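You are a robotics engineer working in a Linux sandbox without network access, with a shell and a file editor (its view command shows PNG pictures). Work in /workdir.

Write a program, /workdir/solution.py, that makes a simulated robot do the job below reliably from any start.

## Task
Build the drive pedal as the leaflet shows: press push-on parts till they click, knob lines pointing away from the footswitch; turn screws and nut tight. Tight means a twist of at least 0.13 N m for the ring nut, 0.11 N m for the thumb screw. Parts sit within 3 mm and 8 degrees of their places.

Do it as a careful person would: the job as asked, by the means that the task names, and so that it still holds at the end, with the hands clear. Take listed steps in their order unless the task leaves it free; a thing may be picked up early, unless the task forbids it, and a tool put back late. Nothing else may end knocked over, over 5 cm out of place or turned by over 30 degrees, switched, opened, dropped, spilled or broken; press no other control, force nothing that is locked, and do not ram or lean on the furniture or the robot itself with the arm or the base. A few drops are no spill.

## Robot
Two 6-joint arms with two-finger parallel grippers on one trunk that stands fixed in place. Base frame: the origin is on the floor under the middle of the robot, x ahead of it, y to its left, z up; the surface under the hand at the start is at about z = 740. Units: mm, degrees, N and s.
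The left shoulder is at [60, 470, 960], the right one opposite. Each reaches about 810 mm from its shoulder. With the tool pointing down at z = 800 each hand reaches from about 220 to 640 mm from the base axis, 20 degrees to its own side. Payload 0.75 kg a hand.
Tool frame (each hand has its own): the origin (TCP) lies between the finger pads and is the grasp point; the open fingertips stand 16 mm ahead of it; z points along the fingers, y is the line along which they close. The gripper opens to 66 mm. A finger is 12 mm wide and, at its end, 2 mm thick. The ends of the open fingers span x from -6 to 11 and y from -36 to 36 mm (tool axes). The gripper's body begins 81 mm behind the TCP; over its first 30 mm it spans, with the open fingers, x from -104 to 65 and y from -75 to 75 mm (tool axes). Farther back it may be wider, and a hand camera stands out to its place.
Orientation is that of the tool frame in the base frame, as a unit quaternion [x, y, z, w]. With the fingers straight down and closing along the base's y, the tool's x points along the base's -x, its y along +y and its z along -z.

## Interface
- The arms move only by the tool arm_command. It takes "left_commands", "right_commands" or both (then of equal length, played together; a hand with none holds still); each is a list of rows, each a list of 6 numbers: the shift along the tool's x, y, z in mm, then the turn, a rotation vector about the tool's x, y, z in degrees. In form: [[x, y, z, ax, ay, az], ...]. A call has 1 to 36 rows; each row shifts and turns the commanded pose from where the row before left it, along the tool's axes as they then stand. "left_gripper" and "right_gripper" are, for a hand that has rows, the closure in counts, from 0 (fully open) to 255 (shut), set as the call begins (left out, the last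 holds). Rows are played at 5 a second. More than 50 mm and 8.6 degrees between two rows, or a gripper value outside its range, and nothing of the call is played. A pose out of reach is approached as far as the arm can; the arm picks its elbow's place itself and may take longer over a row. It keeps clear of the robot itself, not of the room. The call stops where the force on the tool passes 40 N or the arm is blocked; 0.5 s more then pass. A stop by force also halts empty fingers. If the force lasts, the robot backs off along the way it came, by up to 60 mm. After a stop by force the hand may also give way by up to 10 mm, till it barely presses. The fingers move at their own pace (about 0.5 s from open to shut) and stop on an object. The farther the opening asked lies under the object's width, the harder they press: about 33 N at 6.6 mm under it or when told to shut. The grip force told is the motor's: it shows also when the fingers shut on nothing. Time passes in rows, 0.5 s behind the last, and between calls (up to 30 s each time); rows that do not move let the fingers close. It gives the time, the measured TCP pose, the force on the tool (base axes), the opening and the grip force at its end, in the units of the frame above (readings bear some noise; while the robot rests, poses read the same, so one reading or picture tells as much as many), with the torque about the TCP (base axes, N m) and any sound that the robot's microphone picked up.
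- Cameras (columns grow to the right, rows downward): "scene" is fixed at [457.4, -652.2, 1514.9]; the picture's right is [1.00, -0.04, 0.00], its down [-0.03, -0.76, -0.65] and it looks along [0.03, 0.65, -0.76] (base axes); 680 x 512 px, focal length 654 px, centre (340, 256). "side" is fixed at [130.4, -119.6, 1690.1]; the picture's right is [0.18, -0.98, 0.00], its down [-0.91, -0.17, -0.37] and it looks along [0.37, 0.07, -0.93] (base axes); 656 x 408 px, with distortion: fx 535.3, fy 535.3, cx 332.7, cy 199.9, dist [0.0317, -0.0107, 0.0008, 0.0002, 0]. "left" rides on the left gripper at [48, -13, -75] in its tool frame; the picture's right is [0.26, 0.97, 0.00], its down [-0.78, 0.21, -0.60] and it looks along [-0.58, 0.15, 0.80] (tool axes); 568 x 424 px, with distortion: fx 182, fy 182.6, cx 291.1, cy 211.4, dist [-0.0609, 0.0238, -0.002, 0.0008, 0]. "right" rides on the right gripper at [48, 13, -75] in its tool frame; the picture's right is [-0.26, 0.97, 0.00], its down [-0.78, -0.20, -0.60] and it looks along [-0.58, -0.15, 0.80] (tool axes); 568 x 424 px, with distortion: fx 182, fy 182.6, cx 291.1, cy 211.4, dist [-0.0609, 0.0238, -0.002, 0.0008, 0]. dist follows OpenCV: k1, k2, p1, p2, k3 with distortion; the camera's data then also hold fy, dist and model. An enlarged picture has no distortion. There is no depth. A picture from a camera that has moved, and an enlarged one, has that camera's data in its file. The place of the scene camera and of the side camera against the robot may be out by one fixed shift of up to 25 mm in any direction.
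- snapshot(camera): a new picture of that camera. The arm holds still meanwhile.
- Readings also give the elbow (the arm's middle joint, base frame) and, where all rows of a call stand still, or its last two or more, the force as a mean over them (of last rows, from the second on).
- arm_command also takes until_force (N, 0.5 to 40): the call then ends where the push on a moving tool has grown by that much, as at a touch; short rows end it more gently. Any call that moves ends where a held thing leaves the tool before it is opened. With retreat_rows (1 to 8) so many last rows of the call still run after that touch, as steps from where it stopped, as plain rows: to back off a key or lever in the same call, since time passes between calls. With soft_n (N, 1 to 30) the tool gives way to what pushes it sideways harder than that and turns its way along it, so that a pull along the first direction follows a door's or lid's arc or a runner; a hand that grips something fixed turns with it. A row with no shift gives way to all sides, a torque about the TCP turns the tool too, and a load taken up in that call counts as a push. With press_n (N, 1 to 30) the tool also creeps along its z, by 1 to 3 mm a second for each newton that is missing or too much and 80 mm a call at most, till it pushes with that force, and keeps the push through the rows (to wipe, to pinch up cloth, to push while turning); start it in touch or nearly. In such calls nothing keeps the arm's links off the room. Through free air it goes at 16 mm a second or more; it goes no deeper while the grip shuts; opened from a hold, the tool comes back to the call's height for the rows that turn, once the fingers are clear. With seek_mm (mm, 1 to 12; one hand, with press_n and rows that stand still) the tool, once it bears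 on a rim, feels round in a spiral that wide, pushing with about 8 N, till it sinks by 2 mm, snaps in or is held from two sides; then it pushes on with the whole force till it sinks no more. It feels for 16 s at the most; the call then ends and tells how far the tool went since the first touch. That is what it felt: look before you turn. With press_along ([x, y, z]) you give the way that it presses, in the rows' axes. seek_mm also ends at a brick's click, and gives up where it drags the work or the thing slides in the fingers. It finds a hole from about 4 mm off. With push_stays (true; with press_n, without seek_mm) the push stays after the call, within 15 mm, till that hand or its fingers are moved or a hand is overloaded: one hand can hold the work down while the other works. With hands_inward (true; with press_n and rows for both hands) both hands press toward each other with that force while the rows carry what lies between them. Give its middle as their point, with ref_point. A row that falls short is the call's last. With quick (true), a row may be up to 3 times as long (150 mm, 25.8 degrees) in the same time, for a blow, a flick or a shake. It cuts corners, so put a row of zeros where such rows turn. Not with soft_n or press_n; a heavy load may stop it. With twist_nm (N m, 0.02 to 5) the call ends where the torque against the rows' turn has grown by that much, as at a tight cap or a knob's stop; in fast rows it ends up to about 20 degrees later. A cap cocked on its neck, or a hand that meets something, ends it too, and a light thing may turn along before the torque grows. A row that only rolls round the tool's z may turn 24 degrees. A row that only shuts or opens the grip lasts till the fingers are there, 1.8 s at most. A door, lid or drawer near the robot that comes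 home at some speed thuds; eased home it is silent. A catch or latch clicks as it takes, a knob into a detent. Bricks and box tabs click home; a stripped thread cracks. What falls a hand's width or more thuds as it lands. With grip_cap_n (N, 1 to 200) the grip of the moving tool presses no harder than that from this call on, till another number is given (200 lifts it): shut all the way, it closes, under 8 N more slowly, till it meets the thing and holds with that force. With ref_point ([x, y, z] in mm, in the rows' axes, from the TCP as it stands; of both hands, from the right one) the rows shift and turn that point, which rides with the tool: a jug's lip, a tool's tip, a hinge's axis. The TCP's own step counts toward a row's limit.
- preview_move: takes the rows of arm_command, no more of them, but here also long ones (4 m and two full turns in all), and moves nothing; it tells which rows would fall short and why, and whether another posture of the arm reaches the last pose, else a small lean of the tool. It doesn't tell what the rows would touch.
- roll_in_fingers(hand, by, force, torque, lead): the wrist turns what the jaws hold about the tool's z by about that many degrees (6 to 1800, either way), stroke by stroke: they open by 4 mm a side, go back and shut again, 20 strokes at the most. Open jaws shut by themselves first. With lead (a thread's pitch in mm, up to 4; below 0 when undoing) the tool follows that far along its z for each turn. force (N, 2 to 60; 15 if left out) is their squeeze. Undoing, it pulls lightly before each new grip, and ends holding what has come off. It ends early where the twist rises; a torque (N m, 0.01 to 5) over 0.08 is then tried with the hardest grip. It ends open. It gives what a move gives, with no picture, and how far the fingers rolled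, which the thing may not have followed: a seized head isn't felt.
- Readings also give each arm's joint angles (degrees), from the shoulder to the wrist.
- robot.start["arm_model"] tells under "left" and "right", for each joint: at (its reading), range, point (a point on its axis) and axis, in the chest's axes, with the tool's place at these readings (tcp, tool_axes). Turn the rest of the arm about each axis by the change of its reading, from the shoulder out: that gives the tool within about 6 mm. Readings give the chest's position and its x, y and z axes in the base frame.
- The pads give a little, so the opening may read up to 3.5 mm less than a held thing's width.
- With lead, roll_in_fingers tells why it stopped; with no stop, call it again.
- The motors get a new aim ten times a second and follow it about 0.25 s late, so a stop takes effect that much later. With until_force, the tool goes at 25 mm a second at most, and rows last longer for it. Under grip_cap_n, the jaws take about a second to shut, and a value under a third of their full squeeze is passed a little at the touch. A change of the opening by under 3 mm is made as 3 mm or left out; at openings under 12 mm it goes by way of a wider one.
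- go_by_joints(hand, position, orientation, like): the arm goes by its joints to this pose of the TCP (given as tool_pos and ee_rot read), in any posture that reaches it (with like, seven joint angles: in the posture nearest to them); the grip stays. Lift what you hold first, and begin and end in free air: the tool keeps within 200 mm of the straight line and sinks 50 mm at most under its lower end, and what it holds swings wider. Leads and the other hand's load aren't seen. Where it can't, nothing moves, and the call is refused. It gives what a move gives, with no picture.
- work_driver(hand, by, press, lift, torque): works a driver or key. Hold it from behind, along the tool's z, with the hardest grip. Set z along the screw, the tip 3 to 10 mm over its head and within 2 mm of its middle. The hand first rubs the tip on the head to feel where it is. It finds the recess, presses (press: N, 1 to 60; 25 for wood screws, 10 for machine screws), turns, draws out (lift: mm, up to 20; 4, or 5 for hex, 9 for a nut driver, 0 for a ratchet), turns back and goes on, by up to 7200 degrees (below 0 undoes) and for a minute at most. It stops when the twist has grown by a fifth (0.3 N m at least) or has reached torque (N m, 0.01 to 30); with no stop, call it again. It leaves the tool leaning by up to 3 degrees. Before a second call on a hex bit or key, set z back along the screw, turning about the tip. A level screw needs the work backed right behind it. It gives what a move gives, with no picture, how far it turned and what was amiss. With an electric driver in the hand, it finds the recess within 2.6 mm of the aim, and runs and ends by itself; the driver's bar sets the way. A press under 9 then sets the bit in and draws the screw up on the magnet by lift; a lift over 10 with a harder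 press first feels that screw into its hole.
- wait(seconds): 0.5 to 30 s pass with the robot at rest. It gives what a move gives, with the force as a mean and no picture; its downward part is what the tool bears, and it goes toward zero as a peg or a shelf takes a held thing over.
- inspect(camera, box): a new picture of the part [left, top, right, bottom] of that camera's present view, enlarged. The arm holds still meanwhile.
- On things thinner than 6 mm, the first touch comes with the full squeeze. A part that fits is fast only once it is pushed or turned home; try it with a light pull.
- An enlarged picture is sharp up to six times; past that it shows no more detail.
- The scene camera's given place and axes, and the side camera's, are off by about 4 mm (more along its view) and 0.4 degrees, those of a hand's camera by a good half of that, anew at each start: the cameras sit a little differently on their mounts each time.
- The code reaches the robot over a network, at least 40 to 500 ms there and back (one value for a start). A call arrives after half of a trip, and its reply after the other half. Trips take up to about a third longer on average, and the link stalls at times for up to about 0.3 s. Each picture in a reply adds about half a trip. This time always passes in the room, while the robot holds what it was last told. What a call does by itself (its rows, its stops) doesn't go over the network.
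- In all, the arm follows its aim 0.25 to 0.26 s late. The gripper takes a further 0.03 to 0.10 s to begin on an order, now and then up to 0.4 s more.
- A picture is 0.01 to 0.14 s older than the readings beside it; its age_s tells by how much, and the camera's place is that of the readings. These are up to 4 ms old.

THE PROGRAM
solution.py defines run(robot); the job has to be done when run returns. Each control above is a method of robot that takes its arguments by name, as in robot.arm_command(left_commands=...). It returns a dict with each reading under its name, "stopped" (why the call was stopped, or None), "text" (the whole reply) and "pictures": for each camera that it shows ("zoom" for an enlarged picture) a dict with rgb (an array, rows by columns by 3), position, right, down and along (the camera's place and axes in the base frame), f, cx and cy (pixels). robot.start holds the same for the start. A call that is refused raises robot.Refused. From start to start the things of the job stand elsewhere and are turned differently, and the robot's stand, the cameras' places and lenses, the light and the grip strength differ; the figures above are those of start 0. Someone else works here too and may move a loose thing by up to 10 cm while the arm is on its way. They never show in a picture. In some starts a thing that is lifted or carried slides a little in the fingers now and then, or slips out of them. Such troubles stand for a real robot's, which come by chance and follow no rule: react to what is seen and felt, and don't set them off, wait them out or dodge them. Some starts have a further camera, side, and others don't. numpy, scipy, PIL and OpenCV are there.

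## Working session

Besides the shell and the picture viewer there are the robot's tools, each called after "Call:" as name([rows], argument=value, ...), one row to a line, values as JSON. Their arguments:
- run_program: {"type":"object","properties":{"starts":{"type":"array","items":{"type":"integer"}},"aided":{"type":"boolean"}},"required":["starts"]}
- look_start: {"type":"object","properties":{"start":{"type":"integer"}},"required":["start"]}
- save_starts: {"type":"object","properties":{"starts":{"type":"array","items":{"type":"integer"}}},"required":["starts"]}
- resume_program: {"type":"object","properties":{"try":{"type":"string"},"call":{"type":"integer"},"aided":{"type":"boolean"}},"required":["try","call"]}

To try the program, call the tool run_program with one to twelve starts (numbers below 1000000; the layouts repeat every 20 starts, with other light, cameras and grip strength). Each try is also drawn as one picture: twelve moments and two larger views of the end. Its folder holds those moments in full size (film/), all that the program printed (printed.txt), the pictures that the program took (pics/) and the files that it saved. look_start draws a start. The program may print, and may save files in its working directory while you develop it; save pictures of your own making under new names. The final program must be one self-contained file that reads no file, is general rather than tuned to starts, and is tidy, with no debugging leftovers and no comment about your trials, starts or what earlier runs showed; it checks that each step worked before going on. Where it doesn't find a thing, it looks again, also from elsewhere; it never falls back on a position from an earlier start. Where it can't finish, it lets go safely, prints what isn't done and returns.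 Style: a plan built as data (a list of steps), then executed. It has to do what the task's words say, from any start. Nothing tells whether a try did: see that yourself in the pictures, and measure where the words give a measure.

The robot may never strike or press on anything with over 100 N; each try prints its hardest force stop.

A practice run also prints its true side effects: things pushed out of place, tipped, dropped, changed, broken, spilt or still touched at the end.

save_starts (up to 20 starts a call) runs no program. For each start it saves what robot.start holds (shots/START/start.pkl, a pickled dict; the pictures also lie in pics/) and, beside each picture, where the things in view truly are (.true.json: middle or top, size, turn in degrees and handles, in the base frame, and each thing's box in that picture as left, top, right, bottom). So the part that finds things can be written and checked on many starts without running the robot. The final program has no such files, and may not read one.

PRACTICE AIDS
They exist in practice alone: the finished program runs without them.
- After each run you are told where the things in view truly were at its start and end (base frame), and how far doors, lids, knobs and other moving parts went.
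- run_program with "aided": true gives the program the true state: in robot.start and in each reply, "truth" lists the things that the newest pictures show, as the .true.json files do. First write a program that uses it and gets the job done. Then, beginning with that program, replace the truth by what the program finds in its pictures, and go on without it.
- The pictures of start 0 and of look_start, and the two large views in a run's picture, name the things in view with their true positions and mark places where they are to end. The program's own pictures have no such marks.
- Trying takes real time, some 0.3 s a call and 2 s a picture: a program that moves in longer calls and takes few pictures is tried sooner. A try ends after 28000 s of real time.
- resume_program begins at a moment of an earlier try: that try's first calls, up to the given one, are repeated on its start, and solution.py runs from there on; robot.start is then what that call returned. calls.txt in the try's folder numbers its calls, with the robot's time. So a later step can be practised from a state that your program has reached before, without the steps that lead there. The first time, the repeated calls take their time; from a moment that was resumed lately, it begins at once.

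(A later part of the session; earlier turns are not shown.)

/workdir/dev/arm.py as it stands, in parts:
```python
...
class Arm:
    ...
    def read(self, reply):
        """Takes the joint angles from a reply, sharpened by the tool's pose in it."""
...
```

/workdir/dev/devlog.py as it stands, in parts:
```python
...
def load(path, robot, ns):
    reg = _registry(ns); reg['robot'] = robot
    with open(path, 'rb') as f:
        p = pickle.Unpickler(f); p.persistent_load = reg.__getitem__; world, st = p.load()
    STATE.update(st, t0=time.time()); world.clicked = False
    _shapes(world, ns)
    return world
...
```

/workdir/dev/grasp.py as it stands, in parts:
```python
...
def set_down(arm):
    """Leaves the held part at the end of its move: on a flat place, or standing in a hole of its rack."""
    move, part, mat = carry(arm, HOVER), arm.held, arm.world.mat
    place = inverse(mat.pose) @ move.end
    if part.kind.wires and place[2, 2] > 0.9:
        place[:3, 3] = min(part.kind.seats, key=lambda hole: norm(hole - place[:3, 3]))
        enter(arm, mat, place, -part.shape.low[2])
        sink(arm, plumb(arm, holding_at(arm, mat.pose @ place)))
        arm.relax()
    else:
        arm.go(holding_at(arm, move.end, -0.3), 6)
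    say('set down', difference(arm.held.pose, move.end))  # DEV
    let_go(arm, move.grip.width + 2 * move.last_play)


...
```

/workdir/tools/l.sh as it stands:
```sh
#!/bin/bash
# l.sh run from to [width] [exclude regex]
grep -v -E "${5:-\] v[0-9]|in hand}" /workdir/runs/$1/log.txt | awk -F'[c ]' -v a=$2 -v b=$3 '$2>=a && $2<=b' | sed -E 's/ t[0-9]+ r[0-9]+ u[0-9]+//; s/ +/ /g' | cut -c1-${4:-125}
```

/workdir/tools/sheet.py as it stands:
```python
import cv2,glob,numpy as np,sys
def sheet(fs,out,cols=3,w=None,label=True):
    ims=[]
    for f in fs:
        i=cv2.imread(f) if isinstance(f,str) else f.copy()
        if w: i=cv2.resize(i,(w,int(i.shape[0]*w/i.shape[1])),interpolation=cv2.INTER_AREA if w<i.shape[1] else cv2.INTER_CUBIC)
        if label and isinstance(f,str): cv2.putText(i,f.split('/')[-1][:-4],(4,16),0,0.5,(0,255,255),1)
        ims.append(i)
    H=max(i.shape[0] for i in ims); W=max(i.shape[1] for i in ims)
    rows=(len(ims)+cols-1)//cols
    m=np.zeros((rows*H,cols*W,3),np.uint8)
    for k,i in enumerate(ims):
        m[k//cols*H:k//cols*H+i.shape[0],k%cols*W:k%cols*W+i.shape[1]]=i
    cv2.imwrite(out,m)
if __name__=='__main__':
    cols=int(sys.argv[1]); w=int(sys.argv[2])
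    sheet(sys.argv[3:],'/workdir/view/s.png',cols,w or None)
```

View /workdir/view/s.png

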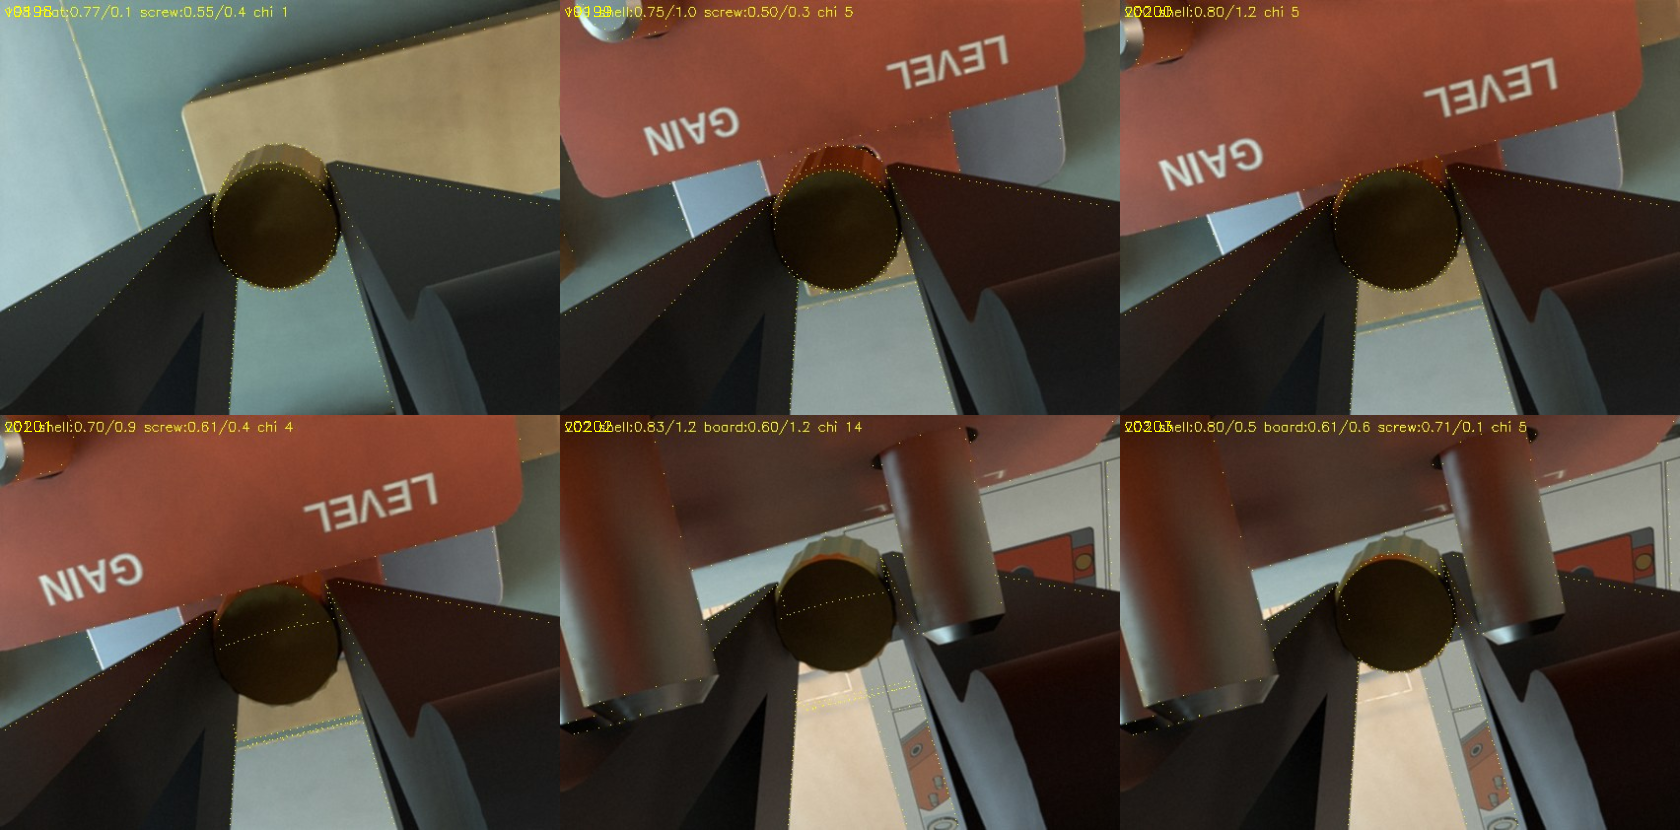

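```bash
cd /workdir; sed -n 61,203p dev/vis.py
```

```text
        return self.cache[blur]

    def sample(self, pixels, blur):
        pixels = pixels.astype(np.float32)
        return cv2.remap(self.smooth(blur), pixels[..., 0], pixels[..., 1], cv2.INTER_LINEAR,
                         borderMode=cv2.BORDER_REPLICATE)

    def lookup(self, pixels):
        """The places of pixels in the flattened picture."""
        u = np.clip(pixels[..., 0] + 0.5, 0, self.width - 1).astype(np.int32)
        return u + self.width * np.clip(pixels[..., 1] + 0.5, 0, self.height - 1).astype(np.int32)

    def ridges(self):
        """The picture's sharp edges as thin lines, and the direction of their normals."""
        if 'ridges' not in self.cache:
            image = self.smooth(1.0)
            gx, gy = cv2.Sobel(image, -1, 1, 0), cv2.Sobel(image, -1, 0, 1)
            xx, yy, xy = [cv2.transform(a, np.ones((1, 3))) for a in (gx * gx, gy * gy, gx * gy)]
            angle, size = 0.5 * np.arctan2(2 * xy, xx - yy), np.sqrt(xx + yy)
            floor = max(16.0, 2.6 * float(np.median(size)))
            thin = cv2.Canny((size * np.cos(angle)).astype(np.int16), (size * np.sin(angle)).astype(np.int16),
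                             floor, 2 * floor, L2gradient=True) > 0
            self.cache['ridges'] = thin & (size > 0.9 * cv2.GaussianBlur(size, (0, 0), 3) + 0.25 * floor), angle / DEG
        return self.cache['ridges']

    def edge_scores(self, pixels, normals, spread):
        """How well each of these outline points lies on an edge of its direction (0 to 1)."""
        if 'distances' not in self.cache:
            thin, angle = self.ridges()
            maps = np.array([cv2.distanceTransform((~thin | (np.abs(wrap(angle - 22.5 * k, 180)) > 22)).astype(np.uint8),
                                                   cv2.DIST_L2, 3) for k in range(8)])
            maps = (4 * np.minimum(maps, 63.5)).astype(np.uint8)
            maps[:, [0, -1]] = maps[:, :, [0, -1]] = 255
            self.cache['distances'] = maps.ravel()
        table = np.r_[np.exp(-0.5 * (np.arange(255) / 4 / spread) ** 2), 0.2].astype(np.float32)
        kind = np.rint(np.arctan2(normals[..., 1], normals[..., 0]) / (22.5 * DEG)).astype(np.int32) % 8
        return table[self.cache['distances'][self.lookup(pixels) + kind * self.width * self.height]]

    def edges_near(self, pixels, normals, reach):
        """Along each normal, the places and strengths of the clearest edges; soft ones, as of a gleam, count little."""
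        steps = np.arange(-reach - 4, reach + 5)
        line = pixels[:, None] + steps[None, :, None] * normals[:, None]
        aside = np.c_[normals[:, 1], -normals[:, 0]][:, None] * 2
        rows = [self.sample(line + k * aside, 0.7) for k in (-1, 0, 1)]
        profile = sum(rows) / 3
        slope = np.linalg.norm(profile[:, 2:] - profile[:, :-2], axis=2)
        cross = np.linalg.norm(rows[2] - rows[0], axis=2)[:, 4:-4] / 2
        before, here, after = slope[:, 2:-4], slope[:, 3:-3], slope[:, 4:-2]
        peak = (here > before) & (here >= after) & (cross < 0.7 * here + 1) & self.inside(line[:, 4:-4], 1)
        places = steps[4:-4] + 0.5 * (before - after) / np.minimum(before - 2 * here + after, -1e-6)
        sharp = np.where(peak, here - np.minimum(slope[:, :-6], slope[:, 6:]), 0).clip(0)
        strength = sharp ** 2 / (sharp ** 2 + (here - sharp) ** 2 + (1.5 + 1.3 * self.grain) ** 2)
        best = np.argsort(-strength, axis=1)[:, :5]
        return np.take_along_axis(places, best, 1), np.take_along_axis(strength, best, 1)

    def open_to(self, points, veils):
        """Which of the points are in the picture and hidden by none of the veils (shape, pose, growth)."""
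        keep = self.inside(self.project(points))
        for shape, back, grow in veils:
            keep[keep] = ~shape.hides(apply(back, points[keep]), apply(back, self.eye), grow)
        return keep

    def outline(self, shape, pose, veils=(), most=700):
        """The shape's edge points that this view shows, and their directions, in the base frame."""
        points, tangents = shape.outline(apply(inverse(pose), self.eye))
        points = apply(pose, points)
        keep = np.flatnonzero(self.open_to(points, veils))
        if len(keep) > most:
            keep = keep[np.linspace(0, len(keep) - 1, most).astype(int)]
        self.keep = shape.seen[keep]  # DEV
        return points[keep], tangents[keep] @ pose[:3, :3].T


def match(offsets, places, strengths, sigma):
    """The likeliest edge for each point: its distance, its weight and how good a match it is."""
    gaps = places - offsets[:, None]
    likely = strengths * np.exp(-0.5 * (gaps / sigma) ** 2)
    best = likely.argmax(1)[:, None]
    top = np.take_along_axis(likely, best, 1)[:, 0]
    return np.take_along_axis(gaps, best, 1)[:, 0], top * top / (likely.sum(1) + 0.05) / (top + 0.05), top


class Outlines:
    """The edges of several bodies in a view, and how they move when each body shifts and turns about its pivot."""

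    def __init__(self, view, items, step):
        pixels, normals, slopes, self.owners = [], [], [], []
        for k, (shape, pose, pivot, veils) in enumerate(items):
            own = slice(6 * k, 6 * k + 6)
            points, tangents = view.outline(shape, nudged(pose, step[own], pivot), veils)
            places, across = view.normals(points, tangents)
            moves = np.zeros((len(points), 2, len(step)))
            for axis in range(2):
                moves[:, axis, own] = view.slopes(points, np.tile(np.eye(2)[axis], (len(points), 1)), pivot + step[own][:3])
            pixels.append(places), normals.append(across), slopes.append(moves), self.owners.append(np.full(len(points), k))
        self.pixels, self.normals, self.moves, self.owners = map(np.concatenate, (pixels, normals, slopes, self.owners))
        self.slopes = (self.moves * self.normals[:, :, None]).sum(1)


def rough_step(view, outlines, cover):
    """The motion, out of those that the covariance allows, that best lays the outlines on edges."""
    chosen = np.linspace(0, len(outlines.pixels) - 1, min(len(outlines.pixels), 220)).astype(int)
    pixels, normals = outlines.pixels[chosen].astype(np.float32), outlines.normals[chosen]
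    values, vectors = np.linalg.eigh(cover)
    root = vectors * np.sqrt(values.clip(0))
    _, sizes, ways = np.linalg.svd(outlines.slopes[chosen] @ root / math.sqrt(len(chosen)), full_matrices=False)
    doubt = norm(sizes)
    if doubt < 1.3:
        return np.zeros(len(cover)), doubt
    sizes = sizes[:max((sizes > 0.5).sum(), 2)]
    root = root @ ways[:len(sizes)].T
    moves = (outlines.moves[chosen] @ root).reshape(-1, len(sizes)).T.astype(np.float32)
    random = np.random.default_rng(0)
    tries = 1.25 * random.normal(size=(int(np.clip(300 * doubt, 600, 9000)), len(sizes)))
    for spread in np.geomspace(max(doubt / 4, 2), 1.5, 5 if doubt < 6 else 8):
        moved = pixels + (tries.astype(np.float32) @ moves).reshape(len(tries), -1, 2)
        scores = view.edge_scores(moved, normals, spread).mean(1) - 0.003 * (tries ** 2).sum(1)
        best = tries[np.argsort(-scores)[:40]]
        tries = np.vstack([best, np.repeat(best, 20, 0) + random.normal(size=(800, len(sizes))) * np.minimum(0.55 * spread / sizes, 0.5)])
    return root @ best[0], doubt


def fit_outlines(view, items, cover, search=True):
    """Moves shapes onto the picture's edges: the motions, what is learnt of them, and the shares that matched."""
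    step, doubt = np.zeros(len(cover)), 6.0
    outlines = Outlines(view, items, step)
    if search and len(outlines.pixels):
        step, doubt = rough_step(view, outlines, cover)
    for reach in (9, 5, 4) if doubt > 1.3 else (5, 4):
        start = step
        if step.any():
            outlines = Outlines(view, items, step)
        if len(outlines.pixels) < 12:
            return step, 0 * cover, np.zeros(len(items))
        slopes = outlines.slopes
        places, strengths = view.edges_near(outlines.pixels, outlines.normals, reach)
        for sigma in np.geomspace(reach / 2.5, max(reach / 5, 0.9), 4):
            gaps, weights, matched = match(slopes @ (step - start), places, strengths, sigma)
            weights = weights / 2
            learnt = slopes.T @ (slopes * weights[:, None])
            step = cover @ np.linalg.solve(np.eye(len(step)) + learnt @ cover, slopes.T @ (weights * (gaps + slopes @ step)))
    counts = np.bincount(outlines.owners, minlength=len(items))
    return step, learnt, np.bincount(outlines.owners, matched, len(items)) / np.maximum(counts, 10)
```

```bash
cd /workdir; tools/l.sh 045_start83 596 652 135 'in hand|mat:|slip search|at grip' | cut -c1-135; tools/l.sh 045_start83 596 652 135 'zzz' | grep -E "\] v.*lamp" | tail -8
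```

```text
[c600] gap 7.00 8
[c605] v166 r plate:0.99/1.1 board:0.66/0.6 lamp:0.64/2.5 chi 15
[c612] v167 r plate:0.98/0.4 board:0.64/0.2 lamp:0.65/2.6 chi 9
[c612] lined up [-0.66 -0.09 0.32 -0.03 0.39 -0.16]
[c616] v168 r plate:0.99/0.1 board:0.64/0.1 lamp:0.68/2.6 chi 4
[c616] lined up [-0.3 0.17 0.41 -0.18 -0.06 0.37]
[c617] enter 4.60 4.73 [-0.2 -0.57 4.73 -0.01 -0.11 -0.01] F [0 0 5] model [-9 -8 14]
[c618] enter 4.60 2.43 [-0.42 -0.36 2.43 -0.03 -0.04 -0.04] F [2 2 3] model [-5 -5 12]
[c619] sink 3 2.13 [ 0.72 0.51 2.13 0.22 -0.23 0.06] F [ 2 1 12] model [-6 -5 16]
[c620] ! arm_command None snap
[c620] push 4 [ 0.3 0.21 1.39 0.26 -0.16 -0.01] F [ 2 2 12] model [-7 -6 15]
[c621] down (0.5688325742323054, 1.4878693260949376, 0.19521056171369866)
[c624] v169 r plate:0.99/0.2 board:0.63/0.4 lamp:0.70/2.8 chi 3
[c624] sits lamp 0.54 2.29 0.54 True
[c624] TROUBLE the lamp is not home
[c629] v170 r plate:0.79/0.9 board:0.65/0.9 lamp:0.56/1.1 chi 3
[c631] v171 r plate:0.73/0.6 board:0.63/0.7 lamp:0.57/2.3 chi 16
[c631] sits lamp 1.21 1.06 2.90 False
[c633] v172 r plate:0.83/0.3 board:0.64/0.4 lamp:0.50/3.1 chi 7
[c637] push 4 [-0.54 -0.3 2.01 0.04 -0.05 -0. ] F [ 4 2 14] model [-8 -7 15]
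[c638] push 7 [-0.18 -0.4 2.03 0.13 -0.25 0.02] F [ 2 2 16] model [-10 -9 18]
[c639] push 10 [-0.5 -0.66 2.03 0.07 -0.19 0.03] F [-2 -1 13] model [-9 -8 20]
[c640] push 13 [-0.5 -0.66 2.03 0.07 -0.19 0.03] F [ 3 4 18] model [-8 -7 21]
[c641] push 16 [-0.29 -0.73 1.93 0.05 -0.27 -0. ] F [ 4 3 21] model [-9 -8 25]
[c642] push 19 [-0.6 -0.82 2.02 0.11 -0.24 0.24] F [ 4 3 27] model [-12 -10 30]
[c643] push 22 [-0.35 -0.87 2.05 0.16 -0.39 0.05] F [ 6 4 29] model [-16 -14 35]
[c644] push 25 [-0.64 -1.09 2.02 0.11 -0.35 0. ] F [ 1 1 30] model [-18 -15 39]
[c645] push 28 [-0.65 -1.19 1.93 0.1 -0.35 0.18] F [ 2 2 35] model [-19 -16 44]
[c646] ! arm_command stopped in row 5 (right hand): the force on the tool passed its limit at 46 N (the readings are from after the sto
[c646] new keys {'stopped in row 5 (right hand)': 'the force on the tool passed its limit at 46 N (the readings are from after the ', '
[c650] v173 r plate:0.81/0.2 board:0.65/0.2 lamp:0.52/3.4 chi 3
[c650] sits lamp 1.16 1.80 2.41 False
[c650] TROUBLE the lamp is not home
[c605] v166 r plate:0.99/1.1 board:0.66/0.6 lamp:0.64/2.5 chi 15
[c612] v167 r plate:0.98/0.4 board:0.64/0.2 lamp:0.65/2.6 chi 9
[c616] v168 r plate:0.99/0.1 board:0.64/0.1 lamp:0.68/2.6 chi 4
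[c624] v169 r plate:0.99/0.2 board:0.63/0.4 lamp:0.70/2.8 chi 3
[c629] v170 r plate:0.79/0.9 board:0.65/0.9 lamp:0.56/1.1 chi 3
[c631] v171 r plate:0.73/0.6 board:0.63/0.7 lamp:0.57/2.3 chi 16
[c633] v172 r plate:0.83/0.3 board:0.64/0.4 lamp:0.50/3.1 chi 7
[c650] v173 r plate:0.81/0.2 board:0.65/0.2 lamp:0.52/3.4 chi 3
```

```bash
cd /workdir; for s in 72 73 76 78; do echo == $s; awk '/STEP 3 /,/STEP 4 /' runs/045_start$s/log.txt | grep -E "lined up|enter|sink|down|sits board" | sed -E 's/ t[0-9]+ r[0-9]+ u[0-9]+//; s/ +/ /g; s/ model.*//' | cut -c1-110; done
```

```text
== 72
[c291] lined up [-0.21 -0.71 -0.27 -0.26 0.09 0.13]
[c297] lined up [ 0.35 0.43 -0.13 0.19 -0.05 0.04]
[c298] enter 8 5.00 [-0.98 -0.87 5. -0.31 0.3 0.04] F [-2 -1 2]
[c299] enter 8 2.51 [-0.94 -0.9 2.51 -0.17 0.15 0.04] F [2 2 3]
[c300] sink 3 0.48 [ 0.28 -0.09 0.48 0.04 -0.05 -0.02] F [ 2 2 12]
[c301] down (0.5981266798722821, 0.5748474789678539, 0.12755107622963674)
[c304] sits board 0.58 0.40 0.32 True
== 73
[c342] lined up [-0.04 0.21 -0.56 -0.19 0.77 0.08]
[c343] enter 8 7.56 [ 0.04 0.42 7.56 0.18 -0.08 -0.04] F [-1 -2 5]
[c344] enter 8 4.75 [ 0.07 0.52 4.75 0.23 -0.09 -0.02] F [ 1 -2 2]
[c345] sink 3 0.72 [-0.01 0.13 0.72 0. -0.13 -0.22] F [-3 -4 7]
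[c346] sink 3 0.38 [ 0.02 0.12 0.38 -0.02 -0.17 -0.17] F [-3 -4 10]
[c347] down (0.6787927016539865, 0.08694911692907681, 0.5388091869103643)
[c350] sits board 0.51 0.44 0.11 True
== 76
[c323] lined up [-0.68 -0.69 -0.16 -0.16 0.46 -0.01]
[c328] lined up [ 0. -0.38 0.11 -0.17 0.09 -0.03]
[c329] enter 8 7.61 [-0.2 0.02 7.61 -0. 0.08 0.01] F [-2 -2 4]
[c330] enter 8 6.34 [ 0.11 0.4 6.34 0.19 -0.05 -0.14] F [1 2 3]
[c331] sink 3 1.76 [-0.38 -0.16 1.76 -0.08 0.02 0.1 ] F [1 1 4]
[c332] sink 3 0.84 [-0.27 -0.37 0.84 -0.04 -0.06 -0.02] F [-2 -2 6]
[c333] down (0.363384173842808, 0.6272777195230219, 0.06296009054416353)
[c336] sits board 0.39 0.73 0.32 True
== 78
[c247] lined up [-0.01 0.12 0.22 0.34 -0.3 0.35]
[c248] enter 8 5.91 [-0.5 -0.07 5.91 0.02 0.09 -0.18] F [-1 0 3]
[c249] enter 8 3.51 [-0.52 -0.17 3.51 0.03 0.07 -0.2 ] F [1 2 3]
[c250] sink 3 0.77 [ 0.24 0.04 0.77 0.17 -0.24 -0.15] F [ 2 2 10]
[c251] sink 3 0.59 [ 0.24 0.04 0.59 0.16 -0.24 -0.15] F [ 2 2 11]
[c252] down (0.31724182307046694, 1.0405233144222166, 0.7463600426052586)
[c255] sits board 0.27 0.85 0.18 True
```

```bash
cd /workdir; python3 - <<'EOF'
import re,glob,collections,numpy as np
D=collections.defaultdict(list)
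for f in sorted(glob.glob('runs/045_start*/log.txt')):
    L=open(f).read().split('\n'); 
    for i,l in enumerate(L):
        if '] down (' in l:
            over=float(l.split('(')[1].split(',')[1])
            for m in L[i:i+12]:
                if '] sits' in m:
                    t=m.split('] sits ')[1].split(); D[' '.join(t[:-4])].append((over,float(t[-3]),t[-1][0])); break
for k,v in D.items(): print(k,' '.join(f'{a:.1f}/{b:.1f}{c}' for a,b,c in v))
EOF
python3 tools/sheet.py 3 560 runs/045_start83/v016[89].jpg runs/045_start83/v0173.jpg; python3 - <<'EOF'
import json,glob
f=sorted(glob.glob('/workdir/shots/*/pics/*scene.true.json'))[0]
d=json.load(open(f)); 
for t in (d if isinstance(d,list) else d['things']): print(t['name'],t.get('size'),end='; ')
EOF
```

```text
battery -1.1/-1.2T 0.6/0.3T -0.4/-0.2T -0.5/-0.8T 0.4/-0.3T 1.7/0.1T 2.3/0.7T 1.1/0.4T 0.5/-0.3T -0.8/-0.2T 0.7/-0.0T -0.5/-2.0T
board 0.6/0.4T 0.1/0.4T 0.4/0.4T 0.6/0.7T 0.1/0.3T 1.0/0.8T 0.6/0.6T 0.6/0.5T 0.4/0.6T 0.9/0.7T 0.4/0.5T
transistor 0.4/0.3T 0.4/0.6T 0.4/0.3T 0.9/0.4T 0.1/0.7T 0.4/0.6T 0.4/0.4T 0.3/0.4T 0.2/0.4T 0.3/0.4T 1.1/1.5T 0.1/0.1T 0.3/0.3T 0.5/0.8T -0.1/0.2T 0.6/1.1T 0.4/0.8T 0.2/0.4T 0.5/0.5T 0.2/0.3T 0.4/0.6T 0.5/0.4T 0.3/0.4T 0.2/0.3T 0.3/0.3T 0.5/0.9T 0.3/0.5T 0.5/0.4T 0.1/0.4T 0.6/0.2T -0.0/0.4T 0.1/0.3T 0.3/0.5T
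lamp -0.5/0.9T 1.9/2.7T 0.3/0.1T 0.7/1.1T 1.0/1.9T 0.7/1.6T 1.4/1.6T 0.6/1.3T 1.5/2.4T 0.5/0.8T 1.5/2.3T
yellow capacitor 0.2/0.3T 0.8/1.2T 1.3/1.6T 0.9/1.3T 0.6/0.6T 0.9/1.4T 0.8/1.1T 0.3/0.1T 0.8/1.2T
blue capacitor 0.2/0.4T 0.8/1.3T 0.1/0.2T 0.5/0.8T 0.4/0.4T 0.4/0.7T 0.6/1.0T -0.1/0.4T 0.5/1.0T
shell 4.5/1.1T 4.2/1.0T 4.3/1.1T 0.8/0.6T 4.2/1.0T 4.3/0.7T 4.3/1.0T 0.7/0.3T 4.2/0.8T
screw 5.3/5.5F 4.1/4.5F 4.7/4.8F 4.5/4.9F 4.7/5.0F 4.5/4.9F 5.2/5.3F 4.5/4.9F
washer 1.8/0.5T 0.9/0.6T 0.3/0.3T 0.8/0.3T
nut 5.1/5.3F 5.5/5.6F 6.1/6.1F 5.7/5.9F
cap 1.1/1.1T 0.1/0.3T 0.7/0.8T -0.6/0.2T
knob -1.1/-0.8T -1.3/-1.5T -8.1/-5.8T -3.4/-1.7F 10.0/11.0F -0.0/-0.6T -5.6/-4.0F -1.1/-1.0T -0.9/-1.1T -0.8/-0.7T -1.5/-1.8T -1.2/-1.2T -0.7/-0.9T -1.0/-1.0T -0.7/-0.8T
block battery [48.0, 26.0, 17.0]; circuit board [50.0, 122.0, 49.0]; pedal shell [58.0, 198.0, 34.0]; nylon washer [22.0, 21.0, 3.0]; transistor [9.0, 9.0, 16.0]; transistor [9.0, 9.0, 16.0]; transistor [9.0, 9.0, 16.0]; blue capacitor [10.0, 10.0, 20.0]; yellow capacitor [10.0, 10.0, 20.0]; red lamp [8.0, 8.0, 28.0]; ring nut [20.0, 19.0, 8.0]; footswitch cap [22.0, 22.0, 11.0]; pointer knob [18.0, 18.0, 17.0]; pointer knob [18.0, 18.0, 17.0]; pointer knob [18.0, 18.0, 17.0]; thumb screw [16.0, 16.0, 20.0]; 
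```

View /workdir/view/s.png

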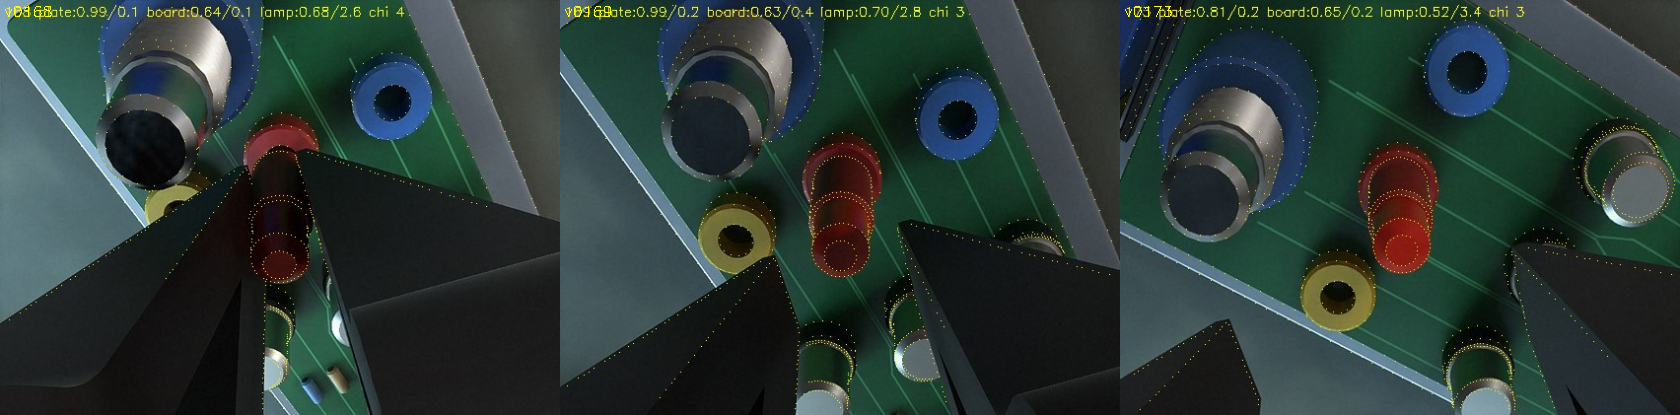

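```bash
cd /workdir; f(){ tools/l.sh $1 $2 $3 135 '\] v[0-9]|in hand|slip search|at grip|new keys|line ' | sed 's/ model.*//' | cut -c1-105; }; f 045_start72 1600 1712; echo; f 045_start76 1770 1812
```

```text
[c1602] lined up [-0.22 0.21 0.49 0.13 -0.23 0.01]
[c1603] enter 11.80 10.78 [ 0.48 -0.72 10.78 -0.14 -0.07 0.02] F [-4 -3 4]
[c1604] enter 11.80 10.41 [ 0.92 -0.51 10.41 -0.02 -0.36 0.06] F [ 7 5 13]
[c1605] sink 3 10.11 [ 0.74 0.32 10.11 0.16 -0.25 0. ] F [ 6 5 15]
[c1606] push 4 [ 0.9 0.34 10.11 0.18 -0.31 0.01] F [ 6 5 14]
[c1607] push 7 [ 0.86 0.27 10.14 0.19 -0.33 0. ] F [ 0 0 12]
[c1608] push 10 [ 0.85 0.24 10.12 0.14 -0.41 0.08] F [ 7 5 14]
[c1609] push 13 [ 0.79 0.08 10.13 0.2 -0.49 0.08] F [ 2 1 13]
[c1610] push 16 [ 0.83 -0.05 10.04 0.11 -0.54 0.12] F [ 1 1 17]
[c1611] push 19 [ 0.79 -0.14 10.04 0.18 -0.43 0.23] F [ 1 1 19]
[c1612] push 22 [ 0.82 -0.39 9.13 0.28 -0.43 -0.14] F [ 3 1 22]
[c1613] push 25 [ 0.71 -0.54 8.12 0.2 -0.45 -0.1 ] F [-2 -1 21]
[c1614] push 28 [ 0.74 -0.64 6.25 0.18 -0.46 -0.09] F [ 5 3 24]
[c1615] ! arm_command None snap
[c1615] push 31 [-3.11 -0.99 -8.33 -0.28 0.56 0.63] F [12 9 24]
[c1616] down (2.77519773065007, -8.116219036717553, 1.1445375736132934)
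[c1619] sits knob 3.54 -5.84 18.67 True
[c1623] sits knob 0.92 -0.28 17.92 True
[c1623] TROUBLE the knob is not in its place
[c1626] sits knob 0.92 -0.28 17.92 False
[c1630] direct knob 0.00
[c1630] take knob right cost 0.00 z [ 0. 0. -1.] [ 0.02 -0. -1. ] [0. 0. 7.] [ 510.83 -160.51 800.74]
[c1636] gap 17.00 18
[c1647] lined up [ 1.35 -0.72 0.88 0.27 -2.8 -0.09]
[c1653] lined up [ 1.32 -1.36 1.02 -0.27 -1.61 -0.33]
[c1659] lined up [ 0.56 1.13 2.62 -0.2 -2.34 1.57]
[c1660] enter 11.80 11.96 [ 1.25 0.21 11.96 0.18 -0.25 0.01] F [9 4 1]
[c1661] enter 11.80 4.62 [-0.46 -1.37 4.62 -0.45 0.42 -0.13] F [-12 -8 -2]
[c1662] sink 3 2.74 [ 0.85 0.38 2.74 0.09 -0.04 -0.04] F [-15 -8 6]
[c1663] sink 3 2.74 [ 0.82 0.46 2.74 0.09 -0.02 -0.03] F [-13 -8 6]
[c1664] push 4 [ 0.84 0.57 2.74 0.09 -0.03 -0.02] F [-12 -8 5]
[c1665] push 7 [ 0.84 0.68 2.65 0.14 -0.03 0.08] F [ 2 1 10]
[c1666] push 10 [ 0.98 0.72 2.52 0.25 -0.16 0.1 ] F [12 6 15]
[c1667] push 13 [ 1. 0.76 2.41 0.36 -0.23 0.04] F [13 6 18]
[c1668] push 16 [ 1.09 0.78 2.39 0.47 -0.41 -0.07] F [12 6 20]
[c1669] push 19 [ 1.25 0.93 2.17 0.49 -0.46 -0.17] F [ 8 4 22]
[c1670] push 22 [ 1.19 0.73 2.05 0.38 -0.49 -0.21] F [-14 -9 23]
[c1671] push 25 [ 1.31 0.72 1.76 0.39 -0.52 -0.11] F [-5 -4 25]
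[c1672] push 28 [ 1.6 0.79 -0.55 0.31 -0.63 -0.37] F [-13 -8 29]
[c1673] ! arm_command stopped in row 6 (right hand): the force on the tool passed its limit at 40 N (the 
[c1674] down (1.4996656976868006, -3.4225672124774746, 2.7864463449433625)
[c1677] sits knob 1.31 -1.70 11.18 False
[c1683] sits knob 2.35 2.16 11.03 False
[c1683] TROUBLE the knob is not in its place
[c1686] sits knob 2.35 2.16 11.03 False
[c1690] direct knob 0.00
[c1690] take knob right cost 0.00 z [ 0. -0. -1.] [ 0.02 0. -1. ] [ 0. -0. 7.] [ 512.7 -159.31 800.47]
[c1697] gap 16.50 18
[c1701] new end 5.92
[c1704] TROUBLE the way is out of reach
[c1705] new end 1.38
[c1706] ! arm_command stopped in row 11 (right hand): the arm was blocked (hand on something outside); th
[c1706] TROUBLE the arm was stopped (stopped in row 11 (right hand): the arm was blocked (hand on somethi
[c1707] new end 1.38

[c1770] enter 11.80 10.58 [ 0.81 0.28 10.58 -0.03 -0.17 -0.09] F [-1 -2 5]
[c1771] enter 11.80 10.38 [ 0.96 0.45 10.38 0.04 -0.26 -0.11] F [ 3 3 11]
[c1772] sink 3 10.39 [ 0.09 0.14 10.39 0.02 -0.02 0.03] F [-1 0 11]
[c1773] push 4 [ 0.2 0.34 10.4 0.03 -0.03 0.04] F [-1 0 10]
[c1774] push 7 [ 0.3 0.37 10.32 0.13 -0.18 0.04] F [ 6 4 15]
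[c1775] push 10 [ 0.31 0.27 10.33 0.25 -0.19 0.05] F [-1 0 13]
[c1776] push 13 [ 0.32 0.27 10.35 0.28 -0.22 0.05] F [ 6 4 16]
[c1777] push 16 [ 0.24 0.15 10.43 0.25 -0.31 0.08] F [ 3 2 17]
[c1778] push 19 [ 0.24 0.06 10.43 0.24 -0.32 0.02] F [-2 -2 20]
[c1779] push 22 [ 0.29 -0.05 10.15 0.28 -0.39 0.08] F [ 8 6 26]
[c1780] push 25 [ 0.45 -0.06 9.97 0.31 -0.43 0.04] F [ 5 2 28]
[c1781] push 28 [ 0.33 -0.26 9.67 0.29 -0.42 0.14] F [ 8 5 28]
[c1782] push 31 [ 0.06 -0.52 8.14 0.34 -0.46 0.12] F [ 4 2 28]
[c1783] push 34 [-4.39 -1.58 -5.23 -0.13 0.84 -0.84] F [ 8 5 26]
[c1784] down (3.1647720569754276, -5.576096344855387, 1.2623836963971793)
[c1787] sits knob 2.89 -4.05 11.64 False
[c1791] sits knob 0.76 0.57 9.13 False
[c1791] TROUBLE the knob is not in its place
[c1794] sits knob 0.76 0.57 9.13 False
[c1798] direct knob 0.00
[c1798] take knob right cost 0.00 z [ 0. -0. -1.] [ 0.01 -0.01 -1. ] [ 0. -0. 7.] [ 508.11 -188.1 801.55]
[c1804] gap 16.60 18
```

```bash
cd /workdir; cat > tools/ins.py <<'EOF'
import re,glob,sys
# ins.py runglob name : one line per insertion
for f in sorted(glob.glob(f'/workdir/runs/{sys.argv[1]}/log.txt')):
    step=''; out=''
    for l in open(f):
        t=l.split('] ',1)[1] if '] ' in l else ''
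        if t.startswith('STEP'): step=t
        if sys.argv[2] not in step: continue
        w=t.replace('[',' ').replace(']',' ').split()
        if t.startswith('lined up'): last=f' L({float(w[2]):.1f},{float(w[3]):.1f})'
        if t.startswith('enter'):
            out+=last+f' e{float(w[2]):.1f}'; last=''
            if out.count(' e')%2==0: out+=f'({float(w[3]):.1f},{float(w[4]):.1f})'
        if t.startswith('sink'): out+=f' s{float(w[2]):.1f}'
        if t.startswith('push'): out+=f' {w[1]}:{float(w[4]):.1f}'
        if 'snap' in t or 'click' in t: out+=' *'
        if t.startswith(('down','TROUBLE','set down')) and out:
            print(f.split('start')[1][:-8], out[:int(sys.argv[3]) if len(sys.argv)>3 else 230], '' if t.startswith('down') else t[:24].strip()); out=''
EOF
python3 tools/ins.py '04[25]_start*' knob 170
```

```text
61  L(0.2,-0.5) e10.3 e7.2(-0.6,0.3) s1.2 s0.4 4:0.2 7:0.3 10:0.1 13:0.2 16:0.0 * 19:-0.9 
61  L(0.2,-0.0) e10.6 e7.8(-0.5,0.3) s2.7 s-0.1 4:-0.2 7:-0.1 10:-0.3 13:-0.5 16:-0.5 19:-0.7 * 22:-1.6 
61  L(-0.1,0.0) e10.1 e7.2(0.3,0.0) s1.7 s0.1 4:0.1 7:0.1 10:-0.1 13:-0.1 16:-0.2 19:-0.4 * 22:-1.4 
64  L(0.0,-0.2) e10.5 e8.2(-0.1,0.0) s3.5 s-0.1 4:-0.2 7:-0.2 10:-0.2 13:-0.3 16:-0.4 19:-0.5 * 22:-1.5 
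64  L(-0.2,0.4) e9.9 e6.8(-1.1,-0.6) s2.0 s0.1 4:-0.1 7:-0.1 10:-0.3 13:-0.2 16:-0.4 * 19:-1.1 
64  L(0.5,0.7) e11.3 e10.1(-0.3,-0.4) s5.3 s0.5 s0.5 4:0.5 7:0.2 * 10:-0.6 
67  L(0.1,-0.2) e9.7 e7.2(-0.4,-0.2) s2.2 s-0.1 4:-0.2 7:-0.2 10:-0.2 13:-0.2 16:-0.3 19:-0.5 * 22:-1.4 
67  L(-0.1,-0.3) e10.2 e6.8(0.0,-0.4) s0.5 * 4:-1.1 
67  L(-0.4,0.0) e9.7 e6.7(-0.6,-0.9) s1.6 s-0.1 4:-0.3 7:-0.2 10:-0.3 13:-0.3 16:-0.3 * 19:-1.4 
70  L(0.2,-0.0) e10.2 e8.2(-0.2,0.4) s3.4 s0.2 4:0.1 7:0.0 10:-0.1 13:-0.1 16:-0.2 19:-0.2 22:-0.2 25:-0.5 28:-0.7 * 31:-1.4 
70  L(0.2,-0.3) e9.2 e5.7(-0.4,-0.2) s0.1 4:-0.1 7:-0.2 10:-0.2 13:-0.2 16:-0.4 19:-0.6 * 22:-1.4 
70  L(-0.1,-0.4) e10.0 e6.5(-0.4,-0.2) s2.3 s-0.4 4:-0.5 7:-0.6 10:-0.7 13:-0.6 16:-0.7 19:-0.8 22:-0.9 * 25:-1.6 
72  L(-0.2,0.3) e10.4 e8.1(-0.2,-1.0) s2.3 s0.4 4:0.1 7:0.1 10:0.1 13:0.0 16:0.1 19:-0.1 22:-0.2 * 25:-1.4 
72  L(0.2,0.2) e10.5 e10.4(0.2,-0.2) s10.3 4:10.3 7:6.0 10:-0.1 13:-0.5 16:-0.6 19:-1.0 * 22:-1.7 
72  L(-0.2,0.2) e10.8 e10.4(0.9,-0.5) s10.1 4:10.1 7:10.1 10:10.1 13:10.1 16:10.0 19:10.0 22:9.1 25:8.1 28:6.2 * 31:-8.3 
72  L(0.6,1.1) e12.0 e4.6(-0.5,-1.4) s2.7 s2.7 4:2.7 7:2.6 10:2.5 13:2.4 16:2.4 19:2.2 22:2.0 25:1.8 28:-0.6 
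72  L(2.2,0.2) e19.0 e19.0(0.6,0.3) L(2.4,0.6) e18.8 e18.8(-0.0,0.5) L(1.2,0.3) e19.0 e19.0(0.5,0.2) L(1.1,3.5) e18.8 e18.8(0.4,0.5) L(1.1,2.4) e18.5 e18.6(0.7,0.8) L(1.6,0. TROUBLE the knob does no
72  L(0.3,0.4) e14.2 e14.2(0.5,-0.2) L(-0.8,0.5) e11.1 e11.1(0.1,-0.0) L(0.1,0.2) e13.9 e13.7(0.1,0.1) L(0.3,0.2) e13.6 e13.5(0.2,0.1) L(-0.0,0.2) e13.2 e11.4(-1.0,0.5) L(-0 
76  L(0.1,-0.1) e11.8 e11.6(0.4,0.7) L(0.3,-0.1) e11.9 e9.5(-0.6,-0.3) s5.9 s1.7 s1.2 4:1.1 7:1.1 10:0.8 13:0.8 16:0.8 19:0.8 * 22:0.1 
76  L(0.4,-0.1) e11.3 e10.7(-0.1,-0.5) L(0.5,0.4) e10.6 e10.4(1.0,0.5) s10.4 4:10.4 7:10.3 10:10.3 13:10.3 16:10.4 19:10.4 22:10.2 25:10.0 28:9.7 31:8.1 34:-5.2 
76  L(-0.1,0.2) e10.5 e8.0(-0.6,-0.5) s2.1 s0.2 4:-0.1 7:-0.1 10:-0.1 13:-0.2 * 16:-1.1 
76  L(0.1,0.2) e10.9 e10.7(-0.1,0.4) L(-0.2,-0.0) e9.4 e6.9(-0.3,-0.0) s1.6 s0.1 4:0.1 7:-0.2 10:-0.2 13:-0.3 16:-0.0 19:-0.1 * 22:-0.8 
78  L(-0.3,-0.2) e9.1 e6.4(-0.8,-0.7) s0.8 s0.7 4:0.4 7:0.4 10:0.3 13:0.4 16:0.4 19:0.3 22:0.2 * 25:-0.6 
78  L(0.3,0.2) e11.3 e11.2(0.3,0.0) L(0.3,-0.2) e11.0 e11.0(1.0,0.3) L(0.0,-0.2) e10.8 e10.7(-0.0,-0.3) L(-0.3,-0.0) e9.9 e7.4(-0.5,-1.7) s1.4 s-0.4 4:-0.4 7:-0.3 10:-0.5 13 
78  L(0.4,-0.2) e11.1 e11.2(0.0,0.0) L(-0.2,0.1) e11.2 e11.2(0.2,0.8) L(0.5,-0.1) e11.2 e11.2(-0.4,-0.6) L(-0.1,0.2) e10.6 e6.8(-1.4,-0.8) s2.2 s0.1 4:-0.2 7:-0.1 * 10:-1.1 
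82  L(-0.2,-0.3) e11.9 e9.6(-0.1,-0.3) s4.9 s0.8 s0.4 4:-0.0 7:-0.0 10:-0.1 13:-0.1 16:-0.3 * 19:-0.8 
82  L(0.4,-0.3) e11.3 e7.7(-0.4,-0.1) s2.3 s0.2 4:0.3 7:0.3 10:0.1 13:0.2 16:0.1 19:0.1 22:-0.1 * 25:-1.1 
82  L(-0.2,0.1) e10.8 e7.1(-0.4,-1.3) s2.4 s0.5 4:0.2 7:0.2 10:-0.2 13:-0.1 * 16:-0.9 
```

```bash
cd /workdir; for n in "the cap" washer "the nut" shell; do echo $n; python3 tools/ins.py '045_start*' "$n" 150; done; echo screw;  python3 tools/ins.py '045_start7[268]' screw 200;  python3 tools/ins.py '045_start82' screw 200
```

```text
the cap
72  L(-0.2,-0.1) e3.7 e1.9(0.5,0.2) s1.9 4:1.8 7:1.6 * 10:0.9 
76  L(-0.1,0.3) e6.9 e4.2(-0.6,-0.1) s1.6 s1.6 4:1.6 7:1.5 10:1.5 13:1.5 * 16:0.3 
78  L(0.1,-0.3) e5.2 e2.1(-0.8,-0.2) s1.8 4:1.9 * 7:0.8 
82  L(-0.3,-0.4) e4.5 e2.6(0.1,1.2) s2.1 4:2.0 7:2.0 10:1.6 * 13:-0.9 
washer
72  L(-0.2,0.3) e16.4 e13.4(0.1,0.0) L(-0.1,0.1) e10.2 e10.2(0.4,0.6) L(-0.2,0.3) e9.5 e6.2(-1.2,-1.0) s1.8 s1.7 
76  L(0.0,0.0) e19.9 e17.6(-0.6,-0.8) L(0.2,0.1) e9.9 e7.1(-0.5,0.1) s1.2 s0.9 
78  L(0.4,-0.1) e19.5 e16.4(-0.3,0.4) L(-0.4,-0.0) e7.5 e5.8(-0.4,-0.3) s0.6 s0.2 
82  L(0.1,-0.3) e19.3 e16.5(-0.7,0.1) L(0.1,0.3) e10.0 e7.1(-1.0,-0.2) s1.3 s0.8 
the nut
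72  L(-0.1,-0.0) e16.6 e13.4(-0.9,-1.3) L(0.1,-0.4) e6.0 e5.7(-0.8,-0.4) s5.0 
76  L(0.6,0.1) e15.2 e11.3(-0.5,-0.5) L(0.2,0.3) e5.8 e5.7(-0.5,0.6) s5.6 
78  L(0.1,0.1) e14.1 e11.0(-0.7,-0.6) L(0.0,-0.3) e6.3 e6.1(-0.9,0.2) s6.0 
82  L(0.2,0.2) e14.3 e11.2(-0.8,-0.6) L(0.2,0.2) e7.8 e5.7(-0.8,-0.6) s5.5 
shell
72  L(-0.2,-0.2) e20.9 e18.7(-0.3,-0.5) L(-0.2,0.1) e11.1 e8.2(-1.7,-1.4) s6.3 s4.5 s4.4 
75  L(-0.1,-0.2) e21.1 e17.7(-1.5,-0.8) L(-0.4,-0.0) e11.9 e8.6(-0.9,-0.7) s5.7 s4.0 s3.9 
76  L(-0.0,0.3) e21.6 e18.2(-1.2,-1.4) L(-0.3,-0.2) e13.4 e9.2(-0.7,-1.2) s6.3 s4.6 s4.5 
77  L(0.4,-0.1) e20.5 e17.0(-1.4,-1.5) L(-0.2,0.3) e13.0 e10.7(-0.0,-0.9) s5.9 s1.6 s0.9 
78  L(-0.1,0.0) e21.7 e18.0(-1.0,-0.4) L(0.0,-0.2) e13.6 e10.3(-1.1,-0.5) s5.9 s4.3 s4.3 
79  L(0.0,-0.2) e19.9 e16.1(-0.7,0.0) L(0.3,-0.1) e13.0 e8.9(-1.4,-0.7) s5.4 s4.2 s4.1 
80  L(0.3,0.2) e19.0 e15.4(-1.2,-1.1) L(0.2,-0.3) e12.8 e10.1(-1.0,-0.6) s6.0 s4.2 s4.2 
81  L(-0.1,0.2) e21.8 e19.0(-0.3,-0.5) L(-0.2,0.3) e12.9 e11.9(0.6,0.2) s5.7 s2.1 s0.8 s0.5 
82  L(0.1,-0.5) e18.9 e16.4(-1.8,-1.1) L(-0.2,-0.2) e12.0 e8.4(-1.1,-0.6) s6.2 s4.2 s4.2 
screw
72  L(-0.4,-0.1) e7.4 e7.1(1.0,1.0) L(-0.5,0.2) e7.9 e7.8(1.0,0.4) L(-0.0,-0.3) e8.0 e8.1(0.6,-0.3) L(0.1,0.5) e8.0 e8.0(0.5,-0.2) L(-0.0,-0.1) e8.0 e8.0(0.2,-0.2) L(-0.3,-0.2) e7.9 e7.8(0.6,0.2) L(0.2,0 TROUBLE the screw does n
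72  L(0.2,0.5) e5.5 e2.7(0.2,0.1) s1.0 s1.0 set down [-0.05 -0.91  1
72  L(-0.3,-0.1) e5.3 e5.2(-0.2,-0.7) s5.1 
72  L(-0.2,0.4) e6.3 e4.0(-0.3,-0.4) s0.8 s0.8 set down [ 0.55  0.07  0
72  L(0.0,-0.0) e6.2 e4.1(-1.2,-0.3) s4.0 
76  L(0.4,-0.2) e7.2 e5.7(0.3,-0.2) s0.8 s0.8 set down [ 1.67  1.13  0
76  L(-0.1,-0.3) e7.5 e4.6(-0.3,-0.5) s4.5 
76  L(0.0,-0.2) e8.6 e8.6(1.4,-0.7) L(-0.0,0.4) e7.9 e7.7(1.1,0.0) L(0.3,0.3) e9.0 e8.6(1.8,-0.9) L(0.0,0.0) e8.3 e8.1(1.5,-0.5) L(0.3,-0.1) e8.6 e8.7(2.2,-0.5) L(0.4,-0.0) e8.5 e8.4(2.0,-0.2) L(-0.1,-0. TROUBLE the screw does n
76  L(0.2,0.2) e8.0 e7.8(0.9,-0.1) L(-0.2,-0.1) e6.3 e4.8(1.0,-0.2) s0.9 s0.9 set down [ 1.03 -0.75  0
76  L(0.2,-0.7) e6.1 e4.6(-0.1,-0.1) s4.5 
78  L(16.1,1.1) e40.3 e40.4(2.0,2.0) L(16.1,5.2) e40.6 e40.7(0.6,0.6) L(12.8,6.6) e42.1 e41.8(0.5,1.0) L(11.8,6.3) e43.4 e43.3(0.7,0.6) L(11.4,7.2) e43.0 e43.0(0.8,0.2) TROUBLE the way is out o
78  L(-0.1,0.1) e8.7 e8.6(2.1,-0.5) L(0.2,0.1) e6.2 e3.4(0.8,-0.5) s1.1 s1.1 set down [ 2.29  2.2   1
78  L(-0.4,1.0) e7.6 e4.9(0.3,-0.8) s4.8 
78  L(-0.3,0.3) e5.8 e3.2(-0.2,0.2) s1.0 s1.0 set down [-0.37  0.42  0
78  L(0.2,-0.3) e6.9 e3.2(-0.7,0.0) s2.0 s2.0 set down [-0.19  0.24  2
78  L(0.0,-0.1) e5.7 e4.7(-0.3,-0.4) s4.7 
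82  L(-0.3,0.2) e5.5 e2.0(0.2,0.2) s0.5 s0.6 set down [ 0.3   0.75  0
82  L(-0.1,-0.1) e5.4 e5.2(-0.7,-0.9) s5.0 
82  L(0.4,-0.1) e7.3 e7.0(0.8,0.5) L(-0.1,0.3) e7.9 e7.2(1.8,1.1) L(-0.5,0.0) e7.2 e7.0(1.3,0.3) L(0.3,0.4) e8.4 e6.8(0.9,0.4) L(0.3,0.1) e8.0 e6.9(1.5,1.6) L(-0.4,0.2) e8.1 e7.8(0.6,0.1) L(-0.3,0.2) e8. set down [0.6  2.09 0.52
82  L(0.3,-0.2) e4.5 e4.4(-0.7,-1.8) s4.4 
```

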